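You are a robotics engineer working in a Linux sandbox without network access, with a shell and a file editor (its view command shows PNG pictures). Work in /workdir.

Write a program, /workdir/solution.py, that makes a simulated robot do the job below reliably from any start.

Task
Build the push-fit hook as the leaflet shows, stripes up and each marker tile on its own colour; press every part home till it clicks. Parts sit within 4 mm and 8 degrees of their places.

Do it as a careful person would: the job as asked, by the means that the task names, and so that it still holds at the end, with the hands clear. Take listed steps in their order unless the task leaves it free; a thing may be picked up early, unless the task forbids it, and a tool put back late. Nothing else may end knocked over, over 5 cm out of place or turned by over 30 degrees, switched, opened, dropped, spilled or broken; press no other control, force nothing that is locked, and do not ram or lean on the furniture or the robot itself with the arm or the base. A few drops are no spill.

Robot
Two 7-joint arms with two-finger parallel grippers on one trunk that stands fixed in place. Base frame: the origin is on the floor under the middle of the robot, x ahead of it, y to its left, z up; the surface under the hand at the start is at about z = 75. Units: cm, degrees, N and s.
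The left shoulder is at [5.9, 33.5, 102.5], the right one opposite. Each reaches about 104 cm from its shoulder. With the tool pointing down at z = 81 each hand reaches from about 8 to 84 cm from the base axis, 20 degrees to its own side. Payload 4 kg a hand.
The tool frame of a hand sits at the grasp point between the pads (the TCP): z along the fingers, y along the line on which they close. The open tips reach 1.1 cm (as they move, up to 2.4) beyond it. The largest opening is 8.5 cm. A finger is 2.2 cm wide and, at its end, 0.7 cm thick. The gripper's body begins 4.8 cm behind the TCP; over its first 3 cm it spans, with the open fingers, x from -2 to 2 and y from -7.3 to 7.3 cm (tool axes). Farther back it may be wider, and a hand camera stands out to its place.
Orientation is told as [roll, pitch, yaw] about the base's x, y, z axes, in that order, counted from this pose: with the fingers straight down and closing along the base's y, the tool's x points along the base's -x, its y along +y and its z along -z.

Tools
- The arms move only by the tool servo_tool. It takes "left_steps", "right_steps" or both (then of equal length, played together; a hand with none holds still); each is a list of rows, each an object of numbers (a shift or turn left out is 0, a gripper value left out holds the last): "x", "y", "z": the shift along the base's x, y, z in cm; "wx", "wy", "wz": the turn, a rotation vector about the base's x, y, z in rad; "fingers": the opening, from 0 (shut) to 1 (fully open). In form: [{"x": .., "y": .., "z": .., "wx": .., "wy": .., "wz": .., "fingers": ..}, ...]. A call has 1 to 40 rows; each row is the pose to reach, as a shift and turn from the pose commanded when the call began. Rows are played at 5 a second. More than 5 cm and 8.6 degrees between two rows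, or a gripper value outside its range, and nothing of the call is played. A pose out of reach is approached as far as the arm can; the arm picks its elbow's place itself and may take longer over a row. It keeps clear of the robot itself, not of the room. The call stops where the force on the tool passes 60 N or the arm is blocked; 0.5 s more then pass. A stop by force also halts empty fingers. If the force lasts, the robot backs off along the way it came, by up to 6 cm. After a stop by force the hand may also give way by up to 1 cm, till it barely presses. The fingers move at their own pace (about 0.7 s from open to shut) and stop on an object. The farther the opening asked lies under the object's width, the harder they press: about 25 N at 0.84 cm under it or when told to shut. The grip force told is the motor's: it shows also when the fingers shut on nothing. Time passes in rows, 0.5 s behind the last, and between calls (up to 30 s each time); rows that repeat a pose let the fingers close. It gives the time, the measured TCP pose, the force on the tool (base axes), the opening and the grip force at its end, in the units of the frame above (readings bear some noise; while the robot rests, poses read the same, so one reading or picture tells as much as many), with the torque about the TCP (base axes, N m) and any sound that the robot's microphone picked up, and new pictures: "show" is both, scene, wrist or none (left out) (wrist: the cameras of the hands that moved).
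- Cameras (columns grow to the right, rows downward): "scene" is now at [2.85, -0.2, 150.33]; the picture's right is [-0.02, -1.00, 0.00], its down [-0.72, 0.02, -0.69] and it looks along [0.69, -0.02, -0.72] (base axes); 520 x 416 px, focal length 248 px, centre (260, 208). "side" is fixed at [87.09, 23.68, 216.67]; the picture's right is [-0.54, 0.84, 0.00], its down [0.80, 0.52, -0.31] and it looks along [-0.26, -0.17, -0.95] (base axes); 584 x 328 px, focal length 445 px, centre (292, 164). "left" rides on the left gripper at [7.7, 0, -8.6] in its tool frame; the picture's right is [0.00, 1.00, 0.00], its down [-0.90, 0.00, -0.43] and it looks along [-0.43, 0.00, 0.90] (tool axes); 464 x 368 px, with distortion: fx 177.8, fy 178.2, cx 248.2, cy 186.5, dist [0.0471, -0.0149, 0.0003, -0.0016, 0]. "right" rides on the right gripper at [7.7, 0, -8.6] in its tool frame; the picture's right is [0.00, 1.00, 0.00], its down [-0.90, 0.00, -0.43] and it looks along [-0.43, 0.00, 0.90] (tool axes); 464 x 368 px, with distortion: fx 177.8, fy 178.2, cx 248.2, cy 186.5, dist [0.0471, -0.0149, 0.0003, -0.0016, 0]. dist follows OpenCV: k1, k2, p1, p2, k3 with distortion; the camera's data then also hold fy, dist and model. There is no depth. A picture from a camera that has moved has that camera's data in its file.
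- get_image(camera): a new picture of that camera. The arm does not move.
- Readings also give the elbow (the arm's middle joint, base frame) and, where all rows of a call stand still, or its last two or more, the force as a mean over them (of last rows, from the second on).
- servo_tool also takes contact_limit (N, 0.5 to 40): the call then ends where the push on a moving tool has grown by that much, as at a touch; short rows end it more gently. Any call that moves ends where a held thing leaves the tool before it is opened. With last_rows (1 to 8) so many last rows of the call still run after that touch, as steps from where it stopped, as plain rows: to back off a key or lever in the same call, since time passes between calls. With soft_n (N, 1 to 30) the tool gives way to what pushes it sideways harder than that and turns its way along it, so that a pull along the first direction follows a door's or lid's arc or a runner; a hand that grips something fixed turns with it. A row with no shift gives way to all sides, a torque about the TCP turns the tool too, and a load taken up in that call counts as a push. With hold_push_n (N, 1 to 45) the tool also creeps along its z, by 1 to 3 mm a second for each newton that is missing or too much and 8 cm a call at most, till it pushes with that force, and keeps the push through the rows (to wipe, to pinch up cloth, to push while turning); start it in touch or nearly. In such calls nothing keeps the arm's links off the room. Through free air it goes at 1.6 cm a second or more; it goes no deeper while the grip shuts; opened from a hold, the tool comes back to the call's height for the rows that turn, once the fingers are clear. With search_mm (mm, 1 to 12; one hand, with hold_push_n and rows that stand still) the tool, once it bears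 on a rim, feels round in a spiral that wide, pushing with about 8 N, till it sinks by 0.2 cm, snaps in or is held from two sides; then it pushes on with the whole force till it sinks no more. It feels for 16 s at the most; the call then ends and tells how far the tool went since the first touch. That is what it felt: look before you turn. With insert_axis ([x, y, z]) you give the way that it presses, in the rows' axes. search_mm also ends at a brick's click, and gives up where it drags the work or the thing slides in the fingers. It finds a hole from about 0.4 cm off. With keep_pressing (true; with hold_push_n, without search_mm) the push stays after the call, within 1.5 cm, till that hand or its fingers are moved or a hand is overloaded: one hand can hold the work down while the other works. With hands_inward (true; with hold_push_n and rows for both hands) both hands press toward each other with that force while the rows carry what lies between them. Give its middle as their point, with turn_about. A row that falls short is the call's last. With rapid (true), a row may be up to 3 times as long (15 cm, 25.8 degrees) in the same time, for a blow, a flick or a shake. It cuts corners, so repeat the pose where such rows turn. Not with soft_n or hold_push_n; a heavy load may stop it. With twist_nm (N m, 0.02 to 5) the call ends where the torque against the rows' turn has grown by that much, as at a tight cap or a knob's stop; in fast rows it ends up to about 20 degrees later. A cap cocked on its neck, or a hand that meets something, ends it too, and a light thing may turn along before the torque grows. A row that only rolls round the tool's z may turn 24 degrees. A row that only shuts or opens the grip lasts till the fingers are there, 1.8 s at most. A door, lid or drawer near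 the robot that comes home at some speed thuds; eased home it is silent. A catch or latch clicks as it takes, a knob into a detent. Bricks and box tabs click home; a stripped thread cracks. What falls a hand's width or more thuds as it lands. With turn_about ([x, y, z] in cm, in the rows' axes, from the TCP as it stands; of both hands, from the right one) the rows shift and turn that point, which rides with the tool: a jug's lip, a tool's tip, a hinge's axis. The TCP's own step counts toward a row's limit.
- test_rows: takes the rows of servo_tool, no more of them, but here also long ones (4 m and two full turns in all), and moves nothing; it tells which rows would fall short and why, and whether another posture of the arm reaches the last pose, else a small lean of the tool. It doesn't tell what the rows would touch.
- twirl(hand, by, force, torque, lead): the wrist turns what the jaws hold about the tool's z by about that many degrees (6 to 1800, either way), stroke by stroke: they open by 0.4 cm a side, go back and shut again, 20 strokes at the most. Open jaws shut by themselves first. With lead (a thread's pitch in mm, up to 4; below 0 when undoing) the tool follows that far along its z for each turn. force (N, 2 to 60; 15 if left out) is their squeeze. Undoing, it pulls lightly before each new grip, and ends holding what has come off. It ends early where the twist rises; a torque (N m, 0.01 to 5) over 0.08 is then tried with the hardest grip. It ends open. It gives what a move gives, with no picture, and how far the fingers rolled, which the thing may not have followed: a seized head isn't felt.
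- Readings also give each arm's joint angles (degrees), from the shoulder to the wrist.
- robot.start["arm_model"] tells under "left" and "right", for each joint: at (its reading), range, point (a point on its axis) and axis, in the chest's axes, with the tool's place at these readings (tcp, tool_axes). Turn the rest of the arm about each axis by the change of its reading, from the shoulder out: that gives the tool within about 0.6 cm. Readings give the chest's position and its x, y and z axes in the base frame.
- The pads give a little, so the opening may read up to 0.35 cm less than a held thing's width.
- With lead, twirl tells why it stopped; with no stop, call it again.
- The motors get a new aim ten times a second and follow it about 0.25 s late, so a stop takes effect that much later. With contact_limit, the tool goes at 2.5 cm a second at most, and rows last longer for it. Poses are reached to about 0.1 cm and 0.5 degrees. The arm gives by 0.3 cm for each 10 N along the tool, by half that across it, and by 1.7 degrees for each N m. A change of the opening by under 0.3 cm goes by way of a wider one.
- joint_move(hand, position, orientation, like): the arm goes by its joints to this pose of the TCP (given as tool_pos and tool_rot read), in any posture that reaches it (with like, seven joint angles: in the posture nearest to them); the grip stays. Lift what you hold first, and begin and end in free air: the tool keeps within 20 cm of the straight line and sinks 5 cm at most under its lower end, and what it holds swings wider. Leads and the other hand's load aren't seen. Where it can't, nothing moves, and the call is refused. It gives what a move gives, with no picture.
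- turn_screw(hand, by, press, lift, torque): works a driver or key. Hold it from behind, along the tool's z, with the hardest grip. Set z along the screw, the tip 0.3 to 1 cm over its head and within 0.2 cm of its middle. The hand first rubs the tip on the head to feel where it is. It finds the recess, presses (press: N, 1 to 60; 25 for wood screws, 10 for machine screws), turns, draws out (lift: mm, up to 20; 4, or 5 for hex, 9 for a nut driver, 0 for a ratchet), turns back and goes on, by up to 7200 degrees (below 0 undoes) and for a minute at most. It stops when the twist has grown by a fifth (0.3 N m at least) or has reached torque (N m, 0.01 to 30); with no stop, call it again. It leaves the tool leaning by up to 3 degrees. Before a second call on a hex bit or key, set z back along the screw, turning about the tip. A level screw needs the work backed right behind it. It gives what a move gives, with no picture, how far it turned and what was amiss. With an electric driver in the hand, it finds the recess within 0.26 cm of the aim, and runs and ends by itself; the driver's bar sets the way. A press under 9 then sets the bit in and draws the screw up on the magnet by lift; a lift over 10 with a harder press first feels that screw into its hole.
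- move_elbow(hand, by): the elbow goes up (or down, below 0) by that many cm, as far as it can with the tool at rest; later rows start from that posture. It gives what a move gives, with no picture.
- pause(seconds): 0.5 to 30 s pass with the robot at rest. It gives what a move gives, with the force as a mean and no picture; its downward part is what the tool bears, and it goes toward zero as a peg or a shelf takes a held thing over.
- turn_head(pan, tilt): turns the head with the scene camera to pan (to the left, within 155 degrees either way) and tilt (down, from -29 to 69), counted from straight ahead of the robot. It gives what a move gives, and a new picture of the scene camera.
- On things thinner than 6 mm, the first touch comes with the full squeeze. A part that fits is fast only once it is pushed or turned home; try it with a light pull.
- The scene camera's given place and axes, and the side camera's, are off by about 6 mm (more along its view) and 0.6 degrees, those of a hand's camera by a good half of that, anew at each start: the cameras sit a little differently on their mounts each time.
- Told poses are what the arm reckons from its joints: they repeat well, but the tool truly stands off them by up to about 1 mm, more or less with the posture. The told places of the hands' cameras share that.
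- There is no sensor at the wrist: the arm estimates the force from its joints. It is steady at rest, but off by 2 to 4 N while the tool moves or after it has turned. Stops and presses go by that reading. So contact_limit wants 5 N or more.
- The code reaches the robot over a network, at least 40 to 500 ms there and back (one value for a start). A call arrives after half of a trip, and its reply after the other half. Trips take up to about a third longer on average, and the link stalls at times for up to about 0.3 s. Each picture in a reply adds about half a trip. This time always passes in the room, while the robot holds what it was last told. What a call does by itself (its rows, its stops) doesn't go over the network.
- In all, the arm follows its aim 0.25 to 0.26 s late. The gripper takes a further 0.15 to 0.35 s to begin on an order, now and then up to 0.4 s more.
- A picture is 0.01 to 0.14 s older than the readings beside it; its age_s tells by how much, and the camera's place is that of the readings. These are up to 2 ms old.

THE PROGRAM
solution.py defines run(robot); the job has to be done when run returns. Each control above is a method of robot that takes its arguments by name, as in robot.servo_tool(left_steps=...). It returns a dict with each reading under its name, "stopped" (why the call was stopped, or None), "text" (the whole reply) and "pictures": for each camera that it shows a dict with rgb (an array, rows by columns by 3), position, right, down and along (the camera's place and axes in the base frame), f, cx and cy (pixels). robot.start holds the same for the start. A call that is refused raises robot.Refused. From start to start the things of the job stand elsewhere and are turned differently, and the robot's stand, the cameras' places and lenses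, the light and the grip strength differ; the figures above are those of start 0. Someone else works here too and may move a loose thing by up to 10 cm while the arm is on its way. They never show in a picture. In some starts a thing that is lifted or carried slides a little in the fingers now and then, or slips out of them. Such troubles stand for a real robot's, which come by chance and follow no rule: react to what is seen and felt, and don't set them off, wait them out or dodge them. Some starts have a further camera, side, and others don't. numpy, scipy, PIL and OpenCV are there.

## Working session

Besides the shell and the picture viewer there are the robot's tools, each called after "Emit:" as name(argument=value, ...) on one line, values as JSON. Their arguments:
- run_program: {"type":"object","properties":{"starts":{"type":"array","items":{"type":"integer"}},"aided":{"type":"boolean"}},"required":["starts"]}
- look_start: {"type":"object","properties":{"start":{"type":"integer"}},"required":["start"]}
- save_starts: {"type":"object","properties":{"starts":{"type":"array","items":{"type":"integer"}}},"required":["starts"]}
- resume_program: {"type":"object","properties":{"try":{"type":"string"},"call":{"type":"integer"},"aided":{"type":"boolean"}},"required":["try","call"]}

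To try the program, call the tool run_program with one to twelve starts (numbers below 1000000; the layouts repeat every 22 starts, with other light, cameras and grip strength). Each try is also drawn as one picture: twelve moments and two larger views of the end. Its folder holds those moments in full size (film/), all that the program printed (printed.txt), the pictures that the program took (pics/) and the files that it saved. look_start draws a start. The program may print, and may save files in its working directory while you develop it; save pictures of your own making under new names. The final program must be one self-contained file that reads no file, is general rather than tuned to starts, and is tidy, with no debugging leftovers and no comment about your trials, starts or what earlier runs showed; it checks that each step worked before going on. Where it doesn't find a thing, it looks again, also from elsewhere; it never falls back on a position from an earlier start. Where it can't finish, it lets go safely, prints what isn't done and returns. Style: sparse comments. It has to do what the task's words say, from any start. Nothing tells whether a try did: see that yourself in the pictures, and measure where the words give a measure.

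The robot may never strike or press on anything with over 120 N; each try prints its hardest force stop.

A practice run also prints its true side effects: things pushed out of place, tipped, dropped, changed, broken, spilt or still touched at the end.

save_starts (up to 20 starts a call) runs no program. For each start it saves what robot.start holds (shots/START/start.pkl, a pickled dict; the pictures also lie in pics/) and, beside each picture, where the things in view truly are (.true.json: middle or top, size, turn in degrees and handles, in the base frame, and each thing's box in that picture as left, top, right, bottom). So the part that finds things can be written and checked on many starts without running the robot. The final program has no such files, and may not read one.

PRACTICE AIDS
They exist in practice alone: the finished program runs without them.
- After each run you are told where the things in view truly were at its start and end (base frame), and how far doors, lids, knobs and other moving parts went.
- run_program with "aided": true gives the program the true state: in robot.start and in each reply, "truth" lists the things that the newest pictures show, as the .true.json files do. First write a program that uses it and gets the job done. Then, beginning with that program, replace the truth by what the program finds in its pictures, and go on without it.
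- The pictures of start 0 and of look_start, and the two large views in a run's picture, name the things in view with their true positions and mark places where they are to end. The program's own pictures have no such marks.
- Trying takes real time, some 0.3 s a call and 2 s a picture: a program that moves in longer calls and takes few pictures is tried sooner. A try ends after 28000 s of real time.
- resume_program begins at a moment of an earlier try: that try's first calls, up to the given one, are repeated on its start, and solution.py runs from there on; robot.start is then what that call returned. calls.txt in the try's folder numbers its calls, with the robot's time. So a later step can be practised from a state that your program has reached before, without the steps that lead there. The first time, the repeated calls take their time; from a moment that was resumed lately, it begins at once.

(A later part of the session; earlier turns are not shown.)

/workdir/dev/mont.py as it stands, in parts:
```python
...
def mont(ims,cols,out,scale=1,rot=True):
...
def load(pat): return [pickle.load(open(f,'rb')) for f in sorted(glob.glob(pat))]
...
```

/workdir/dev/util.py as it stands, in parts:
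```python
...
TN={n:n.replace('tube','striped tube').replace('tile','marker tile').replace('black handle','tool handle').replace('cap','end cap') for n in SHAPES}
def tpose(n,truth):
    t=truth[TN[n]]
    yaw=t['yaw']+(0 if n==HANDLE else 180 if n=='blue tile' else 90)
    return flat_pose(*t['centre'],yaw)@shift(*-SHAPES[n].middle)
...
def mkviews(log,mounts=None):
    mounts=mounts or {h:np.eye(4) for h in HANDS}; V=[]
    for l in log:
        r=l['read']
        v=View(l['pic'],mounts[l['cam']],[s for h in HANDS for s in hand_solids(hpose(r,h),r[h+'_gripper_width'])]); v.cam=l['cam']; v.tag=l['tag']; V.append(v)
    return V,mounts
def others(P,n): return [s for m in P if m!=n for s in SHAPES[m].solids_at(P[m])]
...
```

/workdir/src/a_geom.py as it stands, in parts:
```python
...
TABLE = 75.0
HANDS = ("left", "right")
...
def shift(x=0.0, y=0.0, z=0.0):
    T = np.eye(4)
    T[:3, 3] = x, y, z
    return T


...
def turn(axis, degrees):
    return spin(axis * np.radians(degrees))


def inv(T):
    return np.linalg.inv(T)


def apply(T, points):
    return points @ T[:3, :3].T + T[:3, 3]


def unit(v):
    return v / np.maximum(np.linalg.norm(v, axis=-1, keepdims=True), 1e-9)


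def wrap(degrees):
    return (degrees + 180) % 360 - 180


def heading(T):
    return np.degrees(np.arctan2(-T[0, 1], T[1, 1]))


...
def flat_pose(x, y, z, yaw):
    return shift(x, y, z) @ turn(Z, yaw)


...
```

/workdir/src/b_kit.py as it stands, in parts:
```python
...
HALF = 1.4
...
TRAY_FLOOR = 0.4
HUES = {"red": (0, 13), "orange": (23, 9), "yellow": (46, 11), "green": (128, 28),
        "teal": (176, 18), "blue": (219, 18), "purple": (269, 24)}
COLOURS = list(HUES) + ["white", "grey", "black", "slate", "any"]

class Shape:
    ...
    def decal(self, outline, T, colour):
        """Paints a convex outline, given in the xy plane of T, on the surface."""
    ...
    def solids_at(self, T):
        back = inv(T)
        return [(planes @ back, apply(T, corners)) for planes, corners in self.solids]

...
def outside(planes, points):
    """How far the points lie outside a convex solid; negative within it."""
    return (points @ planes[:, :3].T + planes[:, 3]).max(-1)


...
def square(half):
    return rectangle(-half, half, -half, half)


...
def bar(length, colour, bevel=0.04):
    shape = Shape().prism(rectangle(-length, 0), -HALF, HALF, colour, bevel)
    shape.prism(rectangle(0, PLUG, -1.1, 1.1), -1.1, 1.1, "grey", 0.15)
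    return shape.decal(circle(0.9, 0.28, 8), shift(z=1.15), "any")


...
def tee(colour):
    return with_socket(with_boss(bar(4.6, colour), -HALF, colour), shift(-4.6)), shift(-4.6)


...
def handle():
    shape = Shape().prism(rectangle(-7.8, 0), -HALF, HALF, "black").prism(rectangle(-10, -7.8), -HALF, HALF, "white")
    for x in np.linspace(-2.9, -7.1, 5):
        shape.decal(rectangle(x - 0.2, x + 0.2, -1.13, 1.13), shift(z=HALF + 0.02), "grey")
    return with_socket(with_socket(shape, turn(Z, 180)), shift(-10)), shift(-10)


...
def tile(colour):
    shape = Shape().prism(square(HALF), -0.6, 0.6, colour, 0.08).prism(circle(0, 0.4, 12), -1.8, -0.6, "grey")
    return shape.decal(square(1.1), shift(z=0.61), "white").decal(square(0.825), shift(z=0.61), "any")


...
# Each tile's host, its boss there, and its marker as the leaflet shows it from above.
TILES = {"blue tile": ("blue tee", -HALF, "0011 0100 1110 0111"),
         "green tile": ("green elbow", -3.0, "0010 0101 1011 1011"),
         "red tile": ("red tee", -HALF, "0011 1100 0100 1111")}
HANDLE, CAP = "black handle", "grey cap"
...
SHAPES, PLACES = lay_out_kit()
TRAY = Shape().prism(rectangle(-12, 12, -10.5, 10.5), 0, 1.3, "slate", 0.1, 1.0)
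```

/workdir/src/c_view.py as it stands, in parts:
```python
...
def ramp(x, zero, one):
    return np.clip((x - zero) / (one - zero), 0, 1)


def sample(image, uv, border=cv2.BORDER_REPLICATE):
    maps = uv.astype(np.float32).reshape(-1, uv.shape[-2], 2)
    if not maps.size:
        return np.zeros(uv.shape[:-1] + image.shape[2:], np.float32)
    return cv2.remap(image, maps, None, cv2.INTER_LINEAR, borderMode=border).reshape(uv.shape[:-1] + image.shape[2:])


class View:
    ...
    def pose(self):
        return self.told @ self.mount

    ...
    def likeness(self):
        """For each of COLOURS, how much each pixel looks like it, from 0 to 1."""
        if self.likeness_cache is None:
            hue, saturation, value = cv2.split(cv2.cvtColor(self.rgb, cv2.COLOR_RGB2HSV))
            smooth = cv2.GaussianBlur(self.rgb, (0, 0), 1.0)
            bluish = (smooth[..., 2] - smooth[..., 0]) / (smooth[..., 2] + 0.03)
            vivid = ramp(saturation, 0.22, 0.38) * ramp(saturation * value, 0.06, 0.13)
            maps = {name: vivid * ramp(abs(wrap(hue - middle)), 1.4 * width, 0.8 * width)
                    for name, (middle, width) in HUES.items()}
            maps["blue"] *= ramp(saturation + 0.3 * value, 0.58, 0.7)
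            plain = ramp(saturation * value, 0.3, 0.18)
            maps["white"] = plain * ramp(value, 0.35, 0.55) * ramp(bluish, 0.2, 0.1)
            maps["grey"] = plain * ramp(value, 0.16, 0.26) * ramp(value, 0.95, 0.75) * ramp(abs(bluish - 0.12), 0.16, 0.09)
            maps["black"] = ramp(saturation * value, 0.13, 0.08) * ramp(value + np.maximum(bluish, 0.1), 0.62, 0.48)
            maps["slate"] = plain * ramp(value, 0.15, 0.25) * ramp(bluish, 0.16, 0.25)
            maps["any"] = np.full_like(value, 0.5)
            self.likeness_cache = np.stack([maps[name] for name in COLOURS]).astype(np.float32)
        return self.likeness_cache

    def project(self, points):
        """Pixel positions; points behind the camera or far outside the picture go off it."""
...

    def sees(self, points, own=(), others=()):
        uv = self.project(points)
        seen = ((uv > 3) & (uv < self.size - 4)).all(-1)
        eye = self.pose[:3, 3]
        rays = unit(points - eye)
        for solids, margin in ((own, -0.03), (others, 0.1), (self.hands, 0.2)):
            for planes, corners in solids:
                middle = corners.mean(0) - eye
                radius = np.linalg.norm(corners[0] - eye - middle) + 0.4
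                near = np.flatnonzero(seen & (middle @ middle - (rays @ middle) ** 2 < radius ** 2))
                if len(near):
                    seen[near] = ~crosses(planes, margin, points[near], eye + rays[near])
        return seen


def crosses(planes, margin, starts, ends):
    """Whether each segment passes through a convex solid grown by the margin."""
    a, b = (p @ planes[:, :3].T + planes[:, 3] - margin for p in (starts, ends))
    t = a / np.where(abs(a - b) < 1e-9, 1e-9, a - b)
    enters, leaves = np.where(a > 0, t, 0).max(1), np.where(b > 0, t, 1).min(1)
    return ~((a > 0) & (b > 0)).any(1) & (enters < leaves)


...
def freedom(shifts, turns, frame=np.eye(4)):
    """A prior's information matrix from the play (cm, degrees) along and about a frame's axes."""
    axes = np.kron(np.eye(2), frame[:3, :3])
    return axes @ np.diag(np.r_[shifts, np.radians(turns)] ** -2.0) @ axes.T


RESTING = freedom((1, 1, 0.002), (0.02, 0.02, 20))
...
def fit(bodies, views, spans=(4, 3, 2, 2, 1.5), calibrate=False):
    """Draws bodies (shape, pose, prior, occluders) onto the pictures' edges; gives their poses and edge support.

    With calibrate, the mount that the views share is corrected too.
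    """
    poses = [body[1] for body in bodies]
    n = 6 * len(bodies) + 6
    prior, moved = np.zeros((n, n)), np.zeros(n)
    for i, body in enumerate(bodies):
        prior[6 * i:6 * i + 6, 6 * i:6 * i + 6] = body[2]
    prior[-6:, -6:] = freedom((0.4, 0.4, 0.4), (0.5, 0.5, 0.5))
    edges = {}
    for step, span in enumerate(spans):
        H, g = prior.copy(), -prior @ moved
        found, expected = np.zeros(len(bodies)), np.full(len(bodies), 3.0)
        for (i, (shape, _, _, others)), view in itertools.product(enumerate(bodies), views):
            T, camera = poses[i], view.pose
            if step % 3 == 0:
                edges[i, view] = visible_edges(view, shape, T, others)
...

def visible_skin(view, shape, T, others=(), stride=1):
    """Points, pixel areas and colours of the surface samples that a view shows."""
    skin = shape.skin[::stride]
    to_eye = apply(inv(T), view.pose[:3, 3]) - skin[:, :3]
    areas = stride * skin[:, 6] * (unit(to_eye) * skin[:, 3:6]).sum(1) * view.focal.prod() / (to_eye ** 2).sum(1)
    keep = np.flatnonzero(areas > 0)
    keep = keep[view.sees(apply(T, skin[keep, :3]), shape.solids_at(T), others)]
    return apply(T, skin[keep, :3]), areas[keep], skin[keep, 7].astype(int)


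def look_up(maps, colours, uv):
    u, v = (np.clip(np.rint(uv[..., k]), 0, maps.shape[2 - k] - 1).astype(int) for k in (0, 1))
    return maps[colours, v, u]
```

```bash
cd /workdir; python3 - <<'EOF'
s=open('src/b_kit.py').read()
s=s.replace('''HUES = {"red": (0, 13), "orange": (23, 9), "yellow": (46, 11), "green": (128, 28),
        "teal": (176, 18), "blue": (219, 18), "purple": (269, 24)}
COLOURS = list(HUES) + ["white", "grey", "black", "slate", "any"]''','''HUES = {"red": (-3, 13), "orange": (23, 10), "yellow": (47, 11), "green": (138, 24),
        "teal": (184, 15), "blue": (221, 16), "purple": (262, 20)}
COLOURS = list(HUES) + ["white", "grey", "black", "slate", "print", "any"]''')
s=s.replace('bar(4.6, colour), -HALF,','bar(4.6, colour), -1.2,').replace('tee", -HALF,','tee", -1.2,')
s=s.replace('shape.decal(square(1.1), shift(z=0.61), "white").decal(square(0.825), shift(z=0.61), "any")','shape.decal(square(1.09), shift(z=0.61), "any").decal(square(0.825), shift(z=0.61), "print")')
s=s.replace('-1.13, 1.13','-1.1, 1.1')
open('src/b_kit.py','w').write(s)
s=open('src/c_view.py').read()
s=s.replace('''vivid = ramp(saturation, 0.22, 0.38) * ramp(saturation * value, 0.06, 0.13)''','''vivid = ramp(saturation, 0.17, 0.32) * ramp(saturation * value, 0.05, 0.11)''')
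s=s.replace('''ramp(saturation + 0.3 * value, 0.58, 0.7)''','''ramp(saturation + 0.5 * value, 0.6, 0.7)''')
s=s.replace('''            maps["any"] =''','''            maps["print"] = plain
            maps["any"] =''')
s=s.replace('freedom((0.4, 0.4, 0.4), (0.5, 0.5, 0.5))','freedom((0.4, 0.4, 0.6), (0.4, 0.4, 0.4))')
s=s.replace('''    def sees(self''','''    def open_pixels(self, others=()):
        """1 where neither a hand nor one of the other solids covers the table."""
        v, u = np.mgrid[1:self.size[1]:3, 1:self.size[0]:3]
        K = np.array([[self.focal[0], 0, self.centre[0]], [0, self.focal[1], self.centre[1]], [0, 0, 1]])
        flat = cv2.undistortPoints(np.dstack([u, v]).reshape(-1, 1, 2).astype(float), K, self.dist)[:, 0]
        rays = unit(np.c_[flat, np.ones(len(flat))]) @ self.pose[:3, :3].T
        seen = self.sees(self.pose[:3, 3] + 90 * rays, others=others).reshape(u.shape)
        return cv2.resize(seen.astype(np.float32), tuple(map(int, self.size)))

    def sees(self''')
open('src/c_view.py','w').write(s)
EOF
cat > src/d_find.py <<'EOF'

# ---------------------------------------------------------------- finding things

CELL = 0.5
GRID = np.stack(np.meshgrid(np.arange(22, 100, CELL), np.arange(-85, 85, CELL), [TABLE], indexing="ij"), -1)[:, :, 0]
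LEAFLET_LEAN = 30.4
# What a pixel counts for a pose if it has the expected colour, and against it if not.
EVIDENCE = {"white": (0.15, 0.6), "grey": (0.5, 0.5), "print": (0.3, 1.0), "any": (0.0, 0.0)}


def disc(radius):
    size = 2 * int(radius / CELL) + 1
    return cv2.getStructuringElement(cv2.MORPH_ELLIPSE, (size, size))


def from_above(views, maps, height, others=()):
    """The mean of the views' maps on the table grid, and each view's share in it."""
    points = GRID + height * Z
    total, shares = 0, []
    for view, values in zip(views, maps):
        uv, to_eye = view.project(points), view.pose[:3, 3] - points
        nearness = 1000 * unit(to_eye)[..., 2] ** 2 / (to_eye ** 2).sum(-1)
        shares.append(sample(view.open_pixels(others), uv, cv2.BORDER_CONSTANT) * nearness)
        total = total + shares[-1] * sample(values, uv)
    return total / (sum(shares) + 0.02), np.array(shares)


def colour_maps(views, colour):
    return [view.likeness[COLOURS.index(colour)] for view in views]


def peaks(values, count, spacing):
    values = values.copy()
    for _ in range(count):
        index = np.unravel_index(values.argmax(), values.shape)
        yield index, values[index]
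        values[np.linalg.norm(GRID - GRID[index], axis=-1) < spacing] = -np.inf


def bare_table(views):
    maps = [ramp(view.rgb.min(-1), 0.55, 0.7) * white for view, white in zip(views, colour_maps(views, "white"))]
    return from_above(views, maps, 0.0)[0]


def find_trays(views):
    slate, table = from_above(views, colour_maps(views, "slate"), 0.8)[0], bare_table(views)
    window = np.moveaxis(np.mgrid[-38:39, -38:39, 1:2], 0, -1)[:, :, 0] * CELL
    yaws, scores = range(0, 180, 3), []
    for yaw in yaws:
        beyond = outside(TRAY.solids_at(turn(Z, yaw))[0][0], window)
        inner, ring = beyond < 0, (beyond > 0) & (beyond < 2)
        scores.append(cv2.filter2D(slate - table, -1, inner / inner.sum()) + cv2.filter2D(table, -1, ring / ring.sum()))
    scores = np.array(scores)
    return [flat_pose(*GRID[i, j], yaws[scores[:, i, j].argmax()])
            for (i, j), score in peaks(scores.max(0), 2, 20) if score > 0.8]


def find_leaflet(views):
    """The pose of the middle of the leaflet's foot and its half width, from print seen in stereo."""
    sift, features, points = cv2.SIFT_create(contrastThreshold=0.02), [], []
    for view in views:
        grey = np.clip(view.rgb.mean(-1) * 220, 0, 255).astype(np.uint8)
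        keys, codes = sift.detectAndCompute(grey, (view.open_pixels() > 0.9).astype(np.uint8))
        if len(keys) > 2:
            features.append((view.pose[:3, 3], view.rays(np.array([key.pt for key in keys])), codes))
    for (a, rays_a, codes_a), (b, rays_b, codes_b) in itertools.combinations(features, 2):
        for match, second in cv2.BFMatcher().knnMatch(codes_a, codes_b, 2):
            if match.distance < 0.8 * second.distance:
                ra, rb = rays_a[match.queryIdx], rays_b[match.trainIdx]
                s, t = np.linalg.lstsq(np.c_[ra, -rb], b - a, rcond=None)[0]
                if 10 < s < 80 and ra @ rb < 0.99 and np.linalg.norm(a + s * ra - b - t * rb) < 0.4:
                    points.append(a + s * ra)
    points = np.reshape([p for p in points if TABLE + 3 < p[2] < TABLE + 27], (-1, 3))
    best, found = 14, None
    for yaw in range(-45, 46):
        local = apply(turn(Z, -yaw), points)
        foot = local[:, 0] - (local[:, 2] - TABLE) * np.tan(np.radians(LEAFLET_LEAN))
        agree = abs(foot[local[:, 2] > TABLE + 6, None] - foot) < 0.7
        votes = (agree & (local[:, 2] > TABLE + 6)).sum(1)
        if len(votes) and votes.max() > best:
            best, on_it = votes.max(), agree[votes.argmax()]
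            across = local[on_it, 1]
            across = across[abs(across - np.median(across)) < 32]
            middle = turn(Z, yaw) @ shift(np.median(foot[on_it]), (across.min() + across.max()) / 2, TABLE)
            found = middle, max(22.0, 42 - np.ptp(across) / 2)
    return found


def attitudes(name):
    """The ways in which a part can lie, the upright one first."""
    if name in TILES:
        return [turn(X, angle) for angle in (0, 24, 48, 90, 180)]
    ways = [turn(X, angle) for angle in (0, 90, -90, 180)] + [turn(Y, -90)]
    if any(name == host for host, _, _ in TILES.values()):
        ways += [turn(Y, angle) @ turn(X, 180) for angle in (-30, 30)] + [turn(X, 210)]
    return ways


def resting_pose(shape, attitude, xy, trays=()):
    """The pose with that attitude and its middle above xy, on the table or in a tray."""
    T = shift(*xy[:2]) @ attitude @ shift(*-shape.middle)
    in_tray = any(outside(TRAY.solids_at(tray)[0][0], np.r_[xy[:2], TABLE + 0.6]) < 0 for tray in trays)
    return shift(z=TABLE + TRAY_FLOOR * in_tray - apply(T, shape.corners)[:, 2].min()) @ T


def likely_poses(name, ways, views, around, radius, trays, others):
    """For each attitude, the few poses near a point whose colours match best."""
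    shape = SHAPES[name]
    gain, loss = np.array([EVIDENCE.get(c, (1.0, 1.0)) for c in COLOURS], np.float32).T[..., None, None]
    evidence = [(view.likeness * (gain + loss) - loss) * view.open_pixels(others) for view in views]
    steps = np.arange(-radius, radius + 0.01, 0.3)
    spots = np.array([(around[0] + dx, around[1] + dy, TABLE + 2) for dx in steps for dy in steps])
    centre = np.r_[around[:2], TABLE + 2]
    slides = [view.project(spots) - view.project(centre) for view in views]
    stride, found = len(shape.skin) // 350 | 1, []
    for attitude in ways:
        square_on = name in TILES and abs(attitude[2, 2]) > 0.99
        ranked = []
        for yaw in range(0, 90 if square_on else 360, 10):
            T, scores = resting_pose(shape, turn(Z, yaw) @ attitude, centre, trays), 0
            for view, maps, slide in zip(views, evidence, slides):
                points, areas, colours = facing_skin(view, shape, T, stride)
                scores = scores + look_up(maps, colours, view.project(points) + slide[:, None]) @ areas
            ranked.append((scores.max(), yaw, scores.argmax()))
        for _ in range(1 if square_on else 4):
            score, yaw, spot = max(ranked)
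            found.append((score, resting_pose(shape, turn(Z, yaw) @ attitude, spots[spot], trays)))
            ranked = [entry for entry in ranked if abs(wrap(entry[1] - yaw)) > 45]
    found.sort(key=lambda entry: -entry[0])
    return [T for score, T in found[:10] if score > max(0, 0.4 * found[0][0])]


def colour_match(shape, T, views, others):
    matched, area = 0.0, 15.0
    for view in views:
        points, areas, colours = facing_skin(view, shape, T, len(shape.skin) // 1500 | 1)
        areas = areas * view.sees(points, others=others) * (colours != COLOURS.index("any"))
        areas *= np.where(colours == COLOURS.index("white"), 0.3, 1.0)
        matched += look_up(view.likeness, colours, view.project(points)) @ areas
        area += areas.sum()
    return matched / area


GOOD_FIT = 0.42


def refine(shape, T, views, others, prior=RESTING, spans=(5, 4, 3, 3, 2, 1.5)):
    """The quality, from 0 to 1, and the pose of the best fit near a pose."""
    (T,), (support,) = fit([(shape, T, prior, others)], views, spans)
    return support * colour_match(shape, T, views, others), T


def find_near(name, views, around, radius, trays, others):
    shape, ways, best = SHAPES[name], attitudes(name), (0.0, None)
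    for group in ([ways] if name in TILES else [ways[:1], ways[1:]]):
        if best[0] < GOOD_FIT + 0.08:
            for T in likely_poses(name, group, views, around, radius, trays, others):
                best = max(best, refine(shape, T, views, others), key=lambda entry: entry[0])
    return best


def find_anywhere(name, views, trays, others, view_count=3):
    colour = name.split()[0]
    values, shares = from_above(views, colour_maps(views, colour), 2.0 if name in TILES else 2.9, others)
    blobs = ndimage.gaussian_filter(values, 1.0 / CELL) - ndimage.gaussian_filter(values, 3.0 / CELL)
    if colour not in HUES:
        blobs *= ndimage.binary_fill_holes(cv2.morphologyEx(bare_table(views), cv2.MORPH_CLOSE, disc(3)) > 0.5)
    best = (0.0, None)
    for (i, j), strength in peaks(blobs, 6, 3.0):
        if strength > 0.03 and best[0] < GOOD_FIT + 0.08:
            nearest = [views[k] for k in np.argsort(-shares[:, i, j])[:view_count] if shares[k, i, j] > 0]
            if nearest:
                best = max(best, find_near(name, nearest, GRID[i, j], 3.0, trays, others), key=lambda entry: entry[0])
    return best


def read_marker(name, T, views, others=()):
    """The tile's pose turned by the quarter turns that its marker shows, or None if it is illegible."""
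    bits = np.array([[int(bit) for bit in row] for row in TILES[name][2].split()]).ravel()
    cells = np.array([(0.275 * (col - 1.5), 0.275 * (1.5 - row), 0.62) for row in range(4) for col in range(4)])
    options = [T @ turn(Z, 90 * k) for k in range(4)]
    best = (0.7, None)
    for view in views:
        if unit(view.pose[:3, 3] - T[:3, 3]) @ T[:3, 2] > 0.4 and view.sees(apply(T, cells), others=others).all():
            for option in options:
                seen = sample(view.rgb, view.project(apply(option, cells))).mean(-1)
                match = unit(seen - seen.mean()) @ unit(bits - bits.mean())
                best = max(best, (match, option), key=lambda entry: entry[0])
    return best[1]

EOF
python3 - <<'EOF'
s=open('/workdir/src/c_view.py').read()
a=s.index('    def open_pixels'); b=s.index('    def sees(self')
s=s[:a]+'''    def rays(self, uv):
        K = np.array([[self.focal[0], 0, self.centre[0]], [0, self.focal[1], self.centre[1]], [0, 0, 1]])
        flat = cv2.undistortPoints(uv.reshape(-1, 1, 2).astype(float), K, self.dist)[:, 0]
        return unit(np.c_[flat, np.ones(len(flat))]) @ self.pose[:3, :3].T

    def open_pixels(self, others=()):
        """1 where neither a hand nor one of the other solids is in the way."""
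        v, u = np.mgrid[1:self.size[1]:3, 1:self.size[0]:3]
        seen = self.sees(self.pose[:3, 3] + 90 * self.rays(np.dstack([u, v])), others=others)
        return cv2.resize(seen.reshape(u.shape).astype(np.float32), tuple(map(int, self.size)))

'''+s[b:]
a=s.index('def visible_skin'); b=s.index('def look_up')
s=s[:a]+'''def facing_skin(view, shape, T, stride):
    """Points, pixel areas and colours of the surface samples that the shape turns to a view."""
    skin, eye = shape.skin[::stride], apply(inv(T), view.pose[:3, 3])
    skin = skin[((eye - skin[:, :3]) * skin[:, 3:6]).sum(1) > 0]
    for planes, _ in shape.solids:
        skin = skin[~crosses(planes, -0.03, skin[:, :3], eye[None])]
    to_eye = eye - skin[:, :3]
    areas = stride * skin[:, 6] * (unit(to_eye) * skin[:, 3:6]).sum(1) * view.focal.prod() / (to_eye ** 2).sum(1)
    return apply(T, skin[:, :3]), areas, skin[:, 7].astype(int)


'''+s[b:]
open('/workdir/src/c_view.py','w').write(s)
EOF
cat > dev/t3.py <<'EOF'
from util import *
M={}
for f in sorted(glob.glob('runs/00[67]*/log.pkl'))[int(sys.argv[1])::2]:
    log=pickle.load(open(f,'rb')); V,mounts=mkviews(log); truth=log[-1]['truth']; t0=time.time()
    P={n:tpose(n,truth) for n in SHAPES}
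    trays=find_trays(V[:8]); Q={}; q1=[]
    for n in SHAPES:
        if n.split()[0] in HUES and n not in TILES:
            q,T=find_anywhere(n,V[8:10],trays,others(Q,n),1); q1.append(q)
            if q>GOOD_FIT*.7: Q[n]=T
    for h in HANDS:
        names=[n for n in Q if (Q[n][1,3]>0)==(h=='left')]
        poses,sup=fit([(SHAPES[n],Q[n],RESTING,others(Q,n)) for n in names],[v for v in V[:14] if v.cam==h],np.geomspace(12,1.5,24),True)
        Q.update(zip(names,poses))
    t1=time.time()
    trays=[refine(TRAY,T,V[:14],others(Q,''))[1] for T in trays]
    lf=find_leaflet(V[:8]); t=truth['push-fit hook leaflet']
    print(f[5:16],'q1',np.array(q1),'trays',[np.r_[T[:2,3]-truth[k]['centre'][:2],wrap(2*(heading(T)-truth[k]['yaw']-90))/2] for T in trays for k in ['tube tray' if T[1,3]>0 else 'fittings tray'] if k in truth],'leaf',lf and (apply(inv(lf[0]),np.array(t['centre']))[:2],round(heading(lf[0])-t['yaw']-90),round(lf[1])))
    o=[]
    for n in list(TILES)+[HANDLE,'black elbow',CAP]:
        q,T=find_anywhere(n,V[:14],trays,others(Q,n))
        if T is None: o.append(n+' NONE'); continue
        Q[n]=T; m=''
        if n in TILES:
            U=read_marker(n,T,V[:14]); m='?' if U is None else ''; T=T if U is None else U; Q[n]=T
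        o.append('%s q%.2f d%.2f y%.0f%s t%.0f'%(n[:7],q,np.linalg.norm(apply(T,SHAPES[n].middle)-truth[TN[n]]['centre']),wrap(np.degrees(np.arctan2(T[1,0],T[0,0]))-heading(P[n])),m,np.degrees(np.arccos(min(1,T[2,2])))))
    print('   ',' | '.join(o),'%.0fs %.0fs'%(t1-t0,time.time()-t1))
    pickle.dump((mounts,Q,trays,lf,bare_table(V[:8])),open('tmp/world_%s.pkl'%f.split('start')[1].split('/')[0],'wb'))
EOF
export OMP_NUM_THREADS=1 OPENBLAS_NUM_THREADS=1; python3 dev/t3.py 0 > tmp/o0 2>&1 & python3 dev/t3.py 1 > tmp/o1 2>&1; wait; cat tmp/o0 tmp/o1 | sed 's/array//g'
```

```text
006_start15 q1 [0.73 0.41 0.65 0.76 0.71 0.67 0.77 0.57] trays [([ 0.1 , -0.55, -0.05]), ([0.05, 0.14, 0.91])] leaf (([10.  , -1.94]), 0, 24)
    blue ti q0.21 d31.21 y150? t90 | green t q0.58 d0.09 y91? t90 | red til q0.67 d0.13 y1 t0 | black h q0.58 d0.08 y1 t90 | black e q0.71 d0.06 y0 t0 | grey ca q0.30 d69.36 y1 t90 7s 14s
007_start1/ q1 [0.69 0.38 0.68 0.67 0.72 0.43 0.76 0.67] trays [([-0.08, -0.04, -0.06]), ([-0.13,  0.04, -0.48])] leaf (([10.19, -2.79]), -1, 24)
    blue ti q0.34 d0.87 y86? t48 | green t q0.26 d24.16 y-149? t90 | red til q0.62 d0.07 y91? t0 | black h q0.70 d0.05 y0 t0 | black e q0.81 d0.05 y-1 t0 | grey ca q0.45 d64.60 y-53 t90 7s 13s
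007_start12 q1 [0.74 0.7  0.74 0.76 0.75 0.66 0.76 0.64] trays [([-0.  ,  0.03,  0.03]), ([ -2.22,   0.75, -88.52])] leaf (([ 9.87, -4.82]), 0, 22)
    blue ti q0.59 d0.08 y1 t0 | green t q0.38 d23.58 y80? t90 | red til q0.61 d0.13 y0 t0 | black h q0.69 d0.14 y-0 t0 | black e q0.78 d0.03 y-0 t0 | grey ca q0.27 d69.47 y3 t90 5s 14s
007_start17 q1 [0.77 0.51 0.75 0.81 0.78 0.57 0.75 0.61] trays [([-0.07,  0.11,  0.17]), ([-0.02, -0.06,  0.12])] leaf (([10.32, -0.5 ]), 0, 22)
    blue ti q0.73 d0.12 y1 t0 | green t q0.46 d29.50 y138? t24 | red til q0.54 d77.04 y96? t24 | black h q0.55 d1.02 y1 t0 | black e q0.78 d0.13 y0 t0 | grey ca q0.49 d52.28 y-133 t90 7s 12s
007_start4/ q1 [0.64 0.5  0.74 0.72 0.69 0.43 0.7  0.6 ] trays [([-0.11, -0.09,  0.09]), ([-0.05, -0.05,  0.05])] leaf (([10.22, -2.35]), 0, 24)
    blue ti q0.63 d0.16 y1 t0 | green t q0.36 d38.69 y-76? t90 | red til q0.64 d0.08 y1 t0 | black h q0.53 d2.18 y179 t0 | black e q0.72 d0.10 y-0 t0 | grey ca q0.51 d61.23 y-130 t90 5s 12s
007_start9/ q1 [0.77 0.32 0.73 0.73 0.72 0.51 0.73 0.59] trays [([-0.08,  0.19,  0.07]), ([-0.02,  0.07,  0.13])] leaf (([10.16, -0.19]), 1, 22)
    blue ti q0.24 d43.25 y31? t90 | green t q0.32 d30.74 y-6? t90 | red til q0.53 d21.01 y-16? t180 | black h q0.67 d0.07 y0 t0 | black e q0.40 d0.06 y-0 t180 | grey ca q0.49 d58.00 y-150 t90 6s 19s
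006_start3/ q1 [0.67 0.4  0.65 0.74 0.73 0.43 0.69 0.61] trays [([-0.09, -0.  ,  0.03]), ([-0.16, -0.05,  0.69])] leaf (([10.34, -0.97]), 1, 24)
    blue ti q0.52 d0.23 y-178? t48 | green t q0.38 d36.48 y-75? t90 | red til q0.47 d57.95 y-100? t24 | black h q0.68 d0.11 y-0 t0 | black e q0.54 d0.12 y-3 t0 | grey ca q0.48 d51.29 y-5 t90 9s 17s
007_start11 q1 [0.78 0.75 0.72 0.78 0.74 0.76 0.78 0.73] trays [([ 0.05, -0.31,  0.18]), ([ 0.13, -0.27, -2.31])] leaf (([9.89, 0.24]), 0, 22)
    blue ti q0.71 d0.17 y-1 t48 | green t q0.59 d0.07 y0 t0 | red til q0.86 d0.08 y1 t0 | black h q0.76 d0.11 y0 t0 | black e q0.32 d44.29 y95 t90 | grey ca q0.30 d14.70 y99 t90 4s 17s
007_start14 q1 [0.58 0.68 0.66 0.79 0.6  0.63 0.71 0.67] trays [([-0.  , -0.26, -1.27])] leaf (([10.05, -1.53]), 0, 23)
    blue ti q0.58 d0.09 y1 t0 | green t q0.50 d0.16 y0? t48 | red til q0.74 d0.06 y1 t0 | black h q0.72 d0.11 y0 t0 | black e q0.29 d38.12 y-112 t90 | grey ca q0.27 d86.29 y-69 t0 7s 18s
007_start21 q1 [0.68 0.52 0.73 0.7  0.8  0.73 0.75 0.67] trays [([-0.09,  0.06, -0.2 ]), ([ 0.46, -0.49,  0.  ])] leaf (([10.24, -0.69]), 0, 22)
    blue ti q0.23 d42.06 y61? t90 | green t q0.32 d0.51 y-88? t24 | red til q0.55 d30.21 y-6? t180 | black h q0.51 d1.12 y0 t0 | black e q0.75 d0.08 y-0 t0 | grey ca q0.38 d47.89 y-60 t180 4s 15s
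007_start5/ q1 [0.7  0.56 0.73 0.83 0.77 0.76 0.79 0.72] trays [([ 0.08, -0.16,  0.12]), ([0.39, 0.02, 2.4 ])] leaf (([10.  ,  0.42]), 0, 22)
    blue ti q0.67 d0.12 y-0 t0 | green t q0.60 d0.12 y-0 t0 | red til q0.73 d0.14 y-0 t48 | black h q0.51 d2.22 y180 t0 | black e q0.79 d0.11 y-0 t0 | grey ca q0.30 d71.62 y4 t90 3s 12s
```

```bash
cd /workdir; cat > dev/t4.py <<'EOF'
from util import *
I=[]
for s in sys.argv[1:]:
    f=glob.glob('runs/00[67]_start%s/log.pkl'%s)[0]
    mounts,Q,trays,lf,bt=pickle.load(open('tmp/world_%s.pkl'%s,'rb'))
    log=pickle.load(open(f,'rb')); V,_=mkviews(log,mounts); V=V[:14]
    Q={n:Q[n] for n in Q if n.split()[0] in HUES and n not in TILES}; o=others(Q,'')
    A=lambda maps,h=2,o=o:from_above(V,maps,h,o)[0]
    I+=[np.dstack([A([v.rgb[...,k]*.8 for v in V],.5,()) for k in range(3)]),np.dstack([A(colour_maps(V,c)) for c in('red','green','blue')]),np.dstack([A(colour_maps(V,c)) for c in('black','grey','slate')]),np.dstack([bt]*3)]
mont([np.clip(i*255,0,255).astype(np.uint8) for i in I],4,'tmp/a.png',1.25)
EOF
python3 dev/t4.py 9 14 17
```

```text
(no output)
```

View /workdir/tmp/a.png

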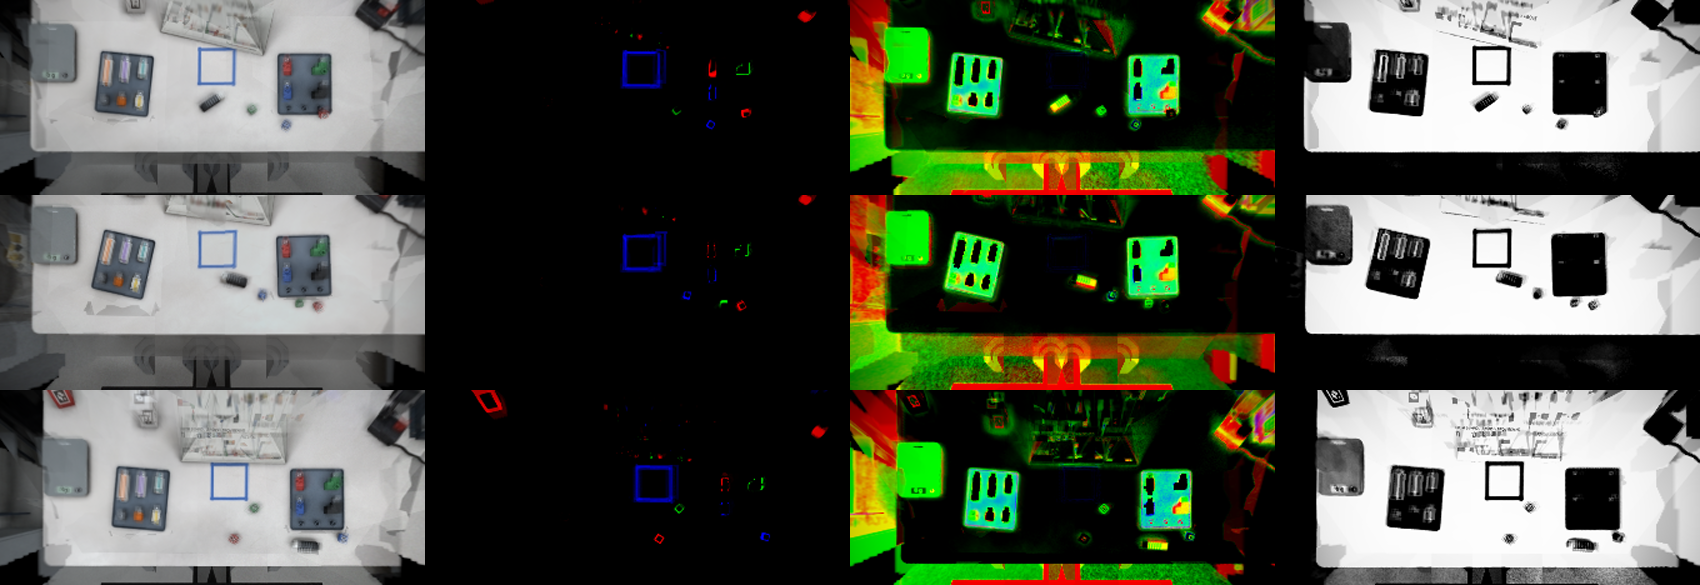

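```bash
cd /workdir; cat > dev/t5.py <<'EOF'
from util import *
from collections import defaultdict
C=defaultdict(list)
for f,(mounts,Q) in pickle.load(open('tmp/cal.pkl','rb')).items():
    log=pickle.load(open(f,'rb')); V,_=mkviews(log,mounts); o=others(Q,'')
    pts={'tray':(Q['red tee'][:3,3]+Q['black elbow'][:3,3])/2-[0,0,1.2],'tray2':apply(Q['orange tip'],np.array([-5.5,0,-1.2])),'cap':apply(Q[CAP],np.array([-.9,0,1.6])),'elbow':apply(Q['black elbow'],np.array([-3,0,1.6])),'handle':apply(Q[HANDLE],np.array([-1.2,0,1.6])),'plug':apply(Q['black elbow'],np.array([1.45,.5,1.25])),'blue':apply(Q['blue tee'],np.array([-3.6,0,1.6]))}
    for v in V[:18]:
        for k,p in pts.items():
            if v.sees(p[None],others=o)[0] and np.linalg.norm(v.pose[:3,3]-p)<45:
                c=sample(cv2.GaussianBlur(v.rgb,(0,0),1),v.project(p[None]))[0]; C[k].append([(c[2]-c[0])/(c[2]+.03),c[2]-c[0],c[2]-1.1*c[0],c.max()])
for k in C: print(k,*np.percentile(C[k],[1,10,50,90,99],axis=0).T.round(3).tolist())
EOF
python3 dev/t5.py
```

```text
tray2 [0.172, 0.182, 0.199, 0.217, 0.225] [0.074, 0.082, 0.103, 0.118, 0.122] [0.042, 0.049, 0.067, 0.076, 0.082] [0.378, 0.415, 0.48, 0.541, 0.588]
cap [0.093, 0.105, 0.118, 0.128, 0.133] [0.043, 0.056, 0.086, 0.096, 0.104] [0.004, 0.012, 0.023, 0.032, 0.039] [0.401, 0.504, 0.695, 0.758, 0.778]
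handle [0.061, 0.079, 0.093, 0.118, 0.126] [0.018, 0.022, 0.03, 0.038, 0.042] [-0.008, -0.001, 0.004, 0.013, 0.016] [0.194, 0.236, 0.295, 0.323, 0.335]
blue [0.383, 0.516, 0.592, 0.668, 0.681] [0.331, 0.431, 0.505, 0.572, 0.601] [0.3, 0.398, 0.47, 0.545, 0.575] [0.558, 0.731, 0.814, 0.876, 0.917]
tray [0.104, 0.202, 0.213, 0.226, 0.234] [0.065, 0.126, 0.138, 0.147, 0.171] [0.035, 0.081, 0.089, 0.101, 0.118] [0.355, 0.566, 0.617, 0.66, 0.719]
elbow [-0.001, 0.062, 0.084, 0.106, 0.133] [0.002, 0.017, 0.026, 0.038, 0.05] [-0.017, -0.006, 0.0, 0.009, 0.015] [0.166, 0.196, 0.272, 0.378, 0.491]
plug [0.028, 0.106, 0.117, 0.129, 0.146] [0.03, 0.068, 0.081, 0.094, 0.109] [-0.007, 0.014, 0.023, 0.031, 0.042] [0.353, 0.584, 0.644, 0.743, 0.825]
```

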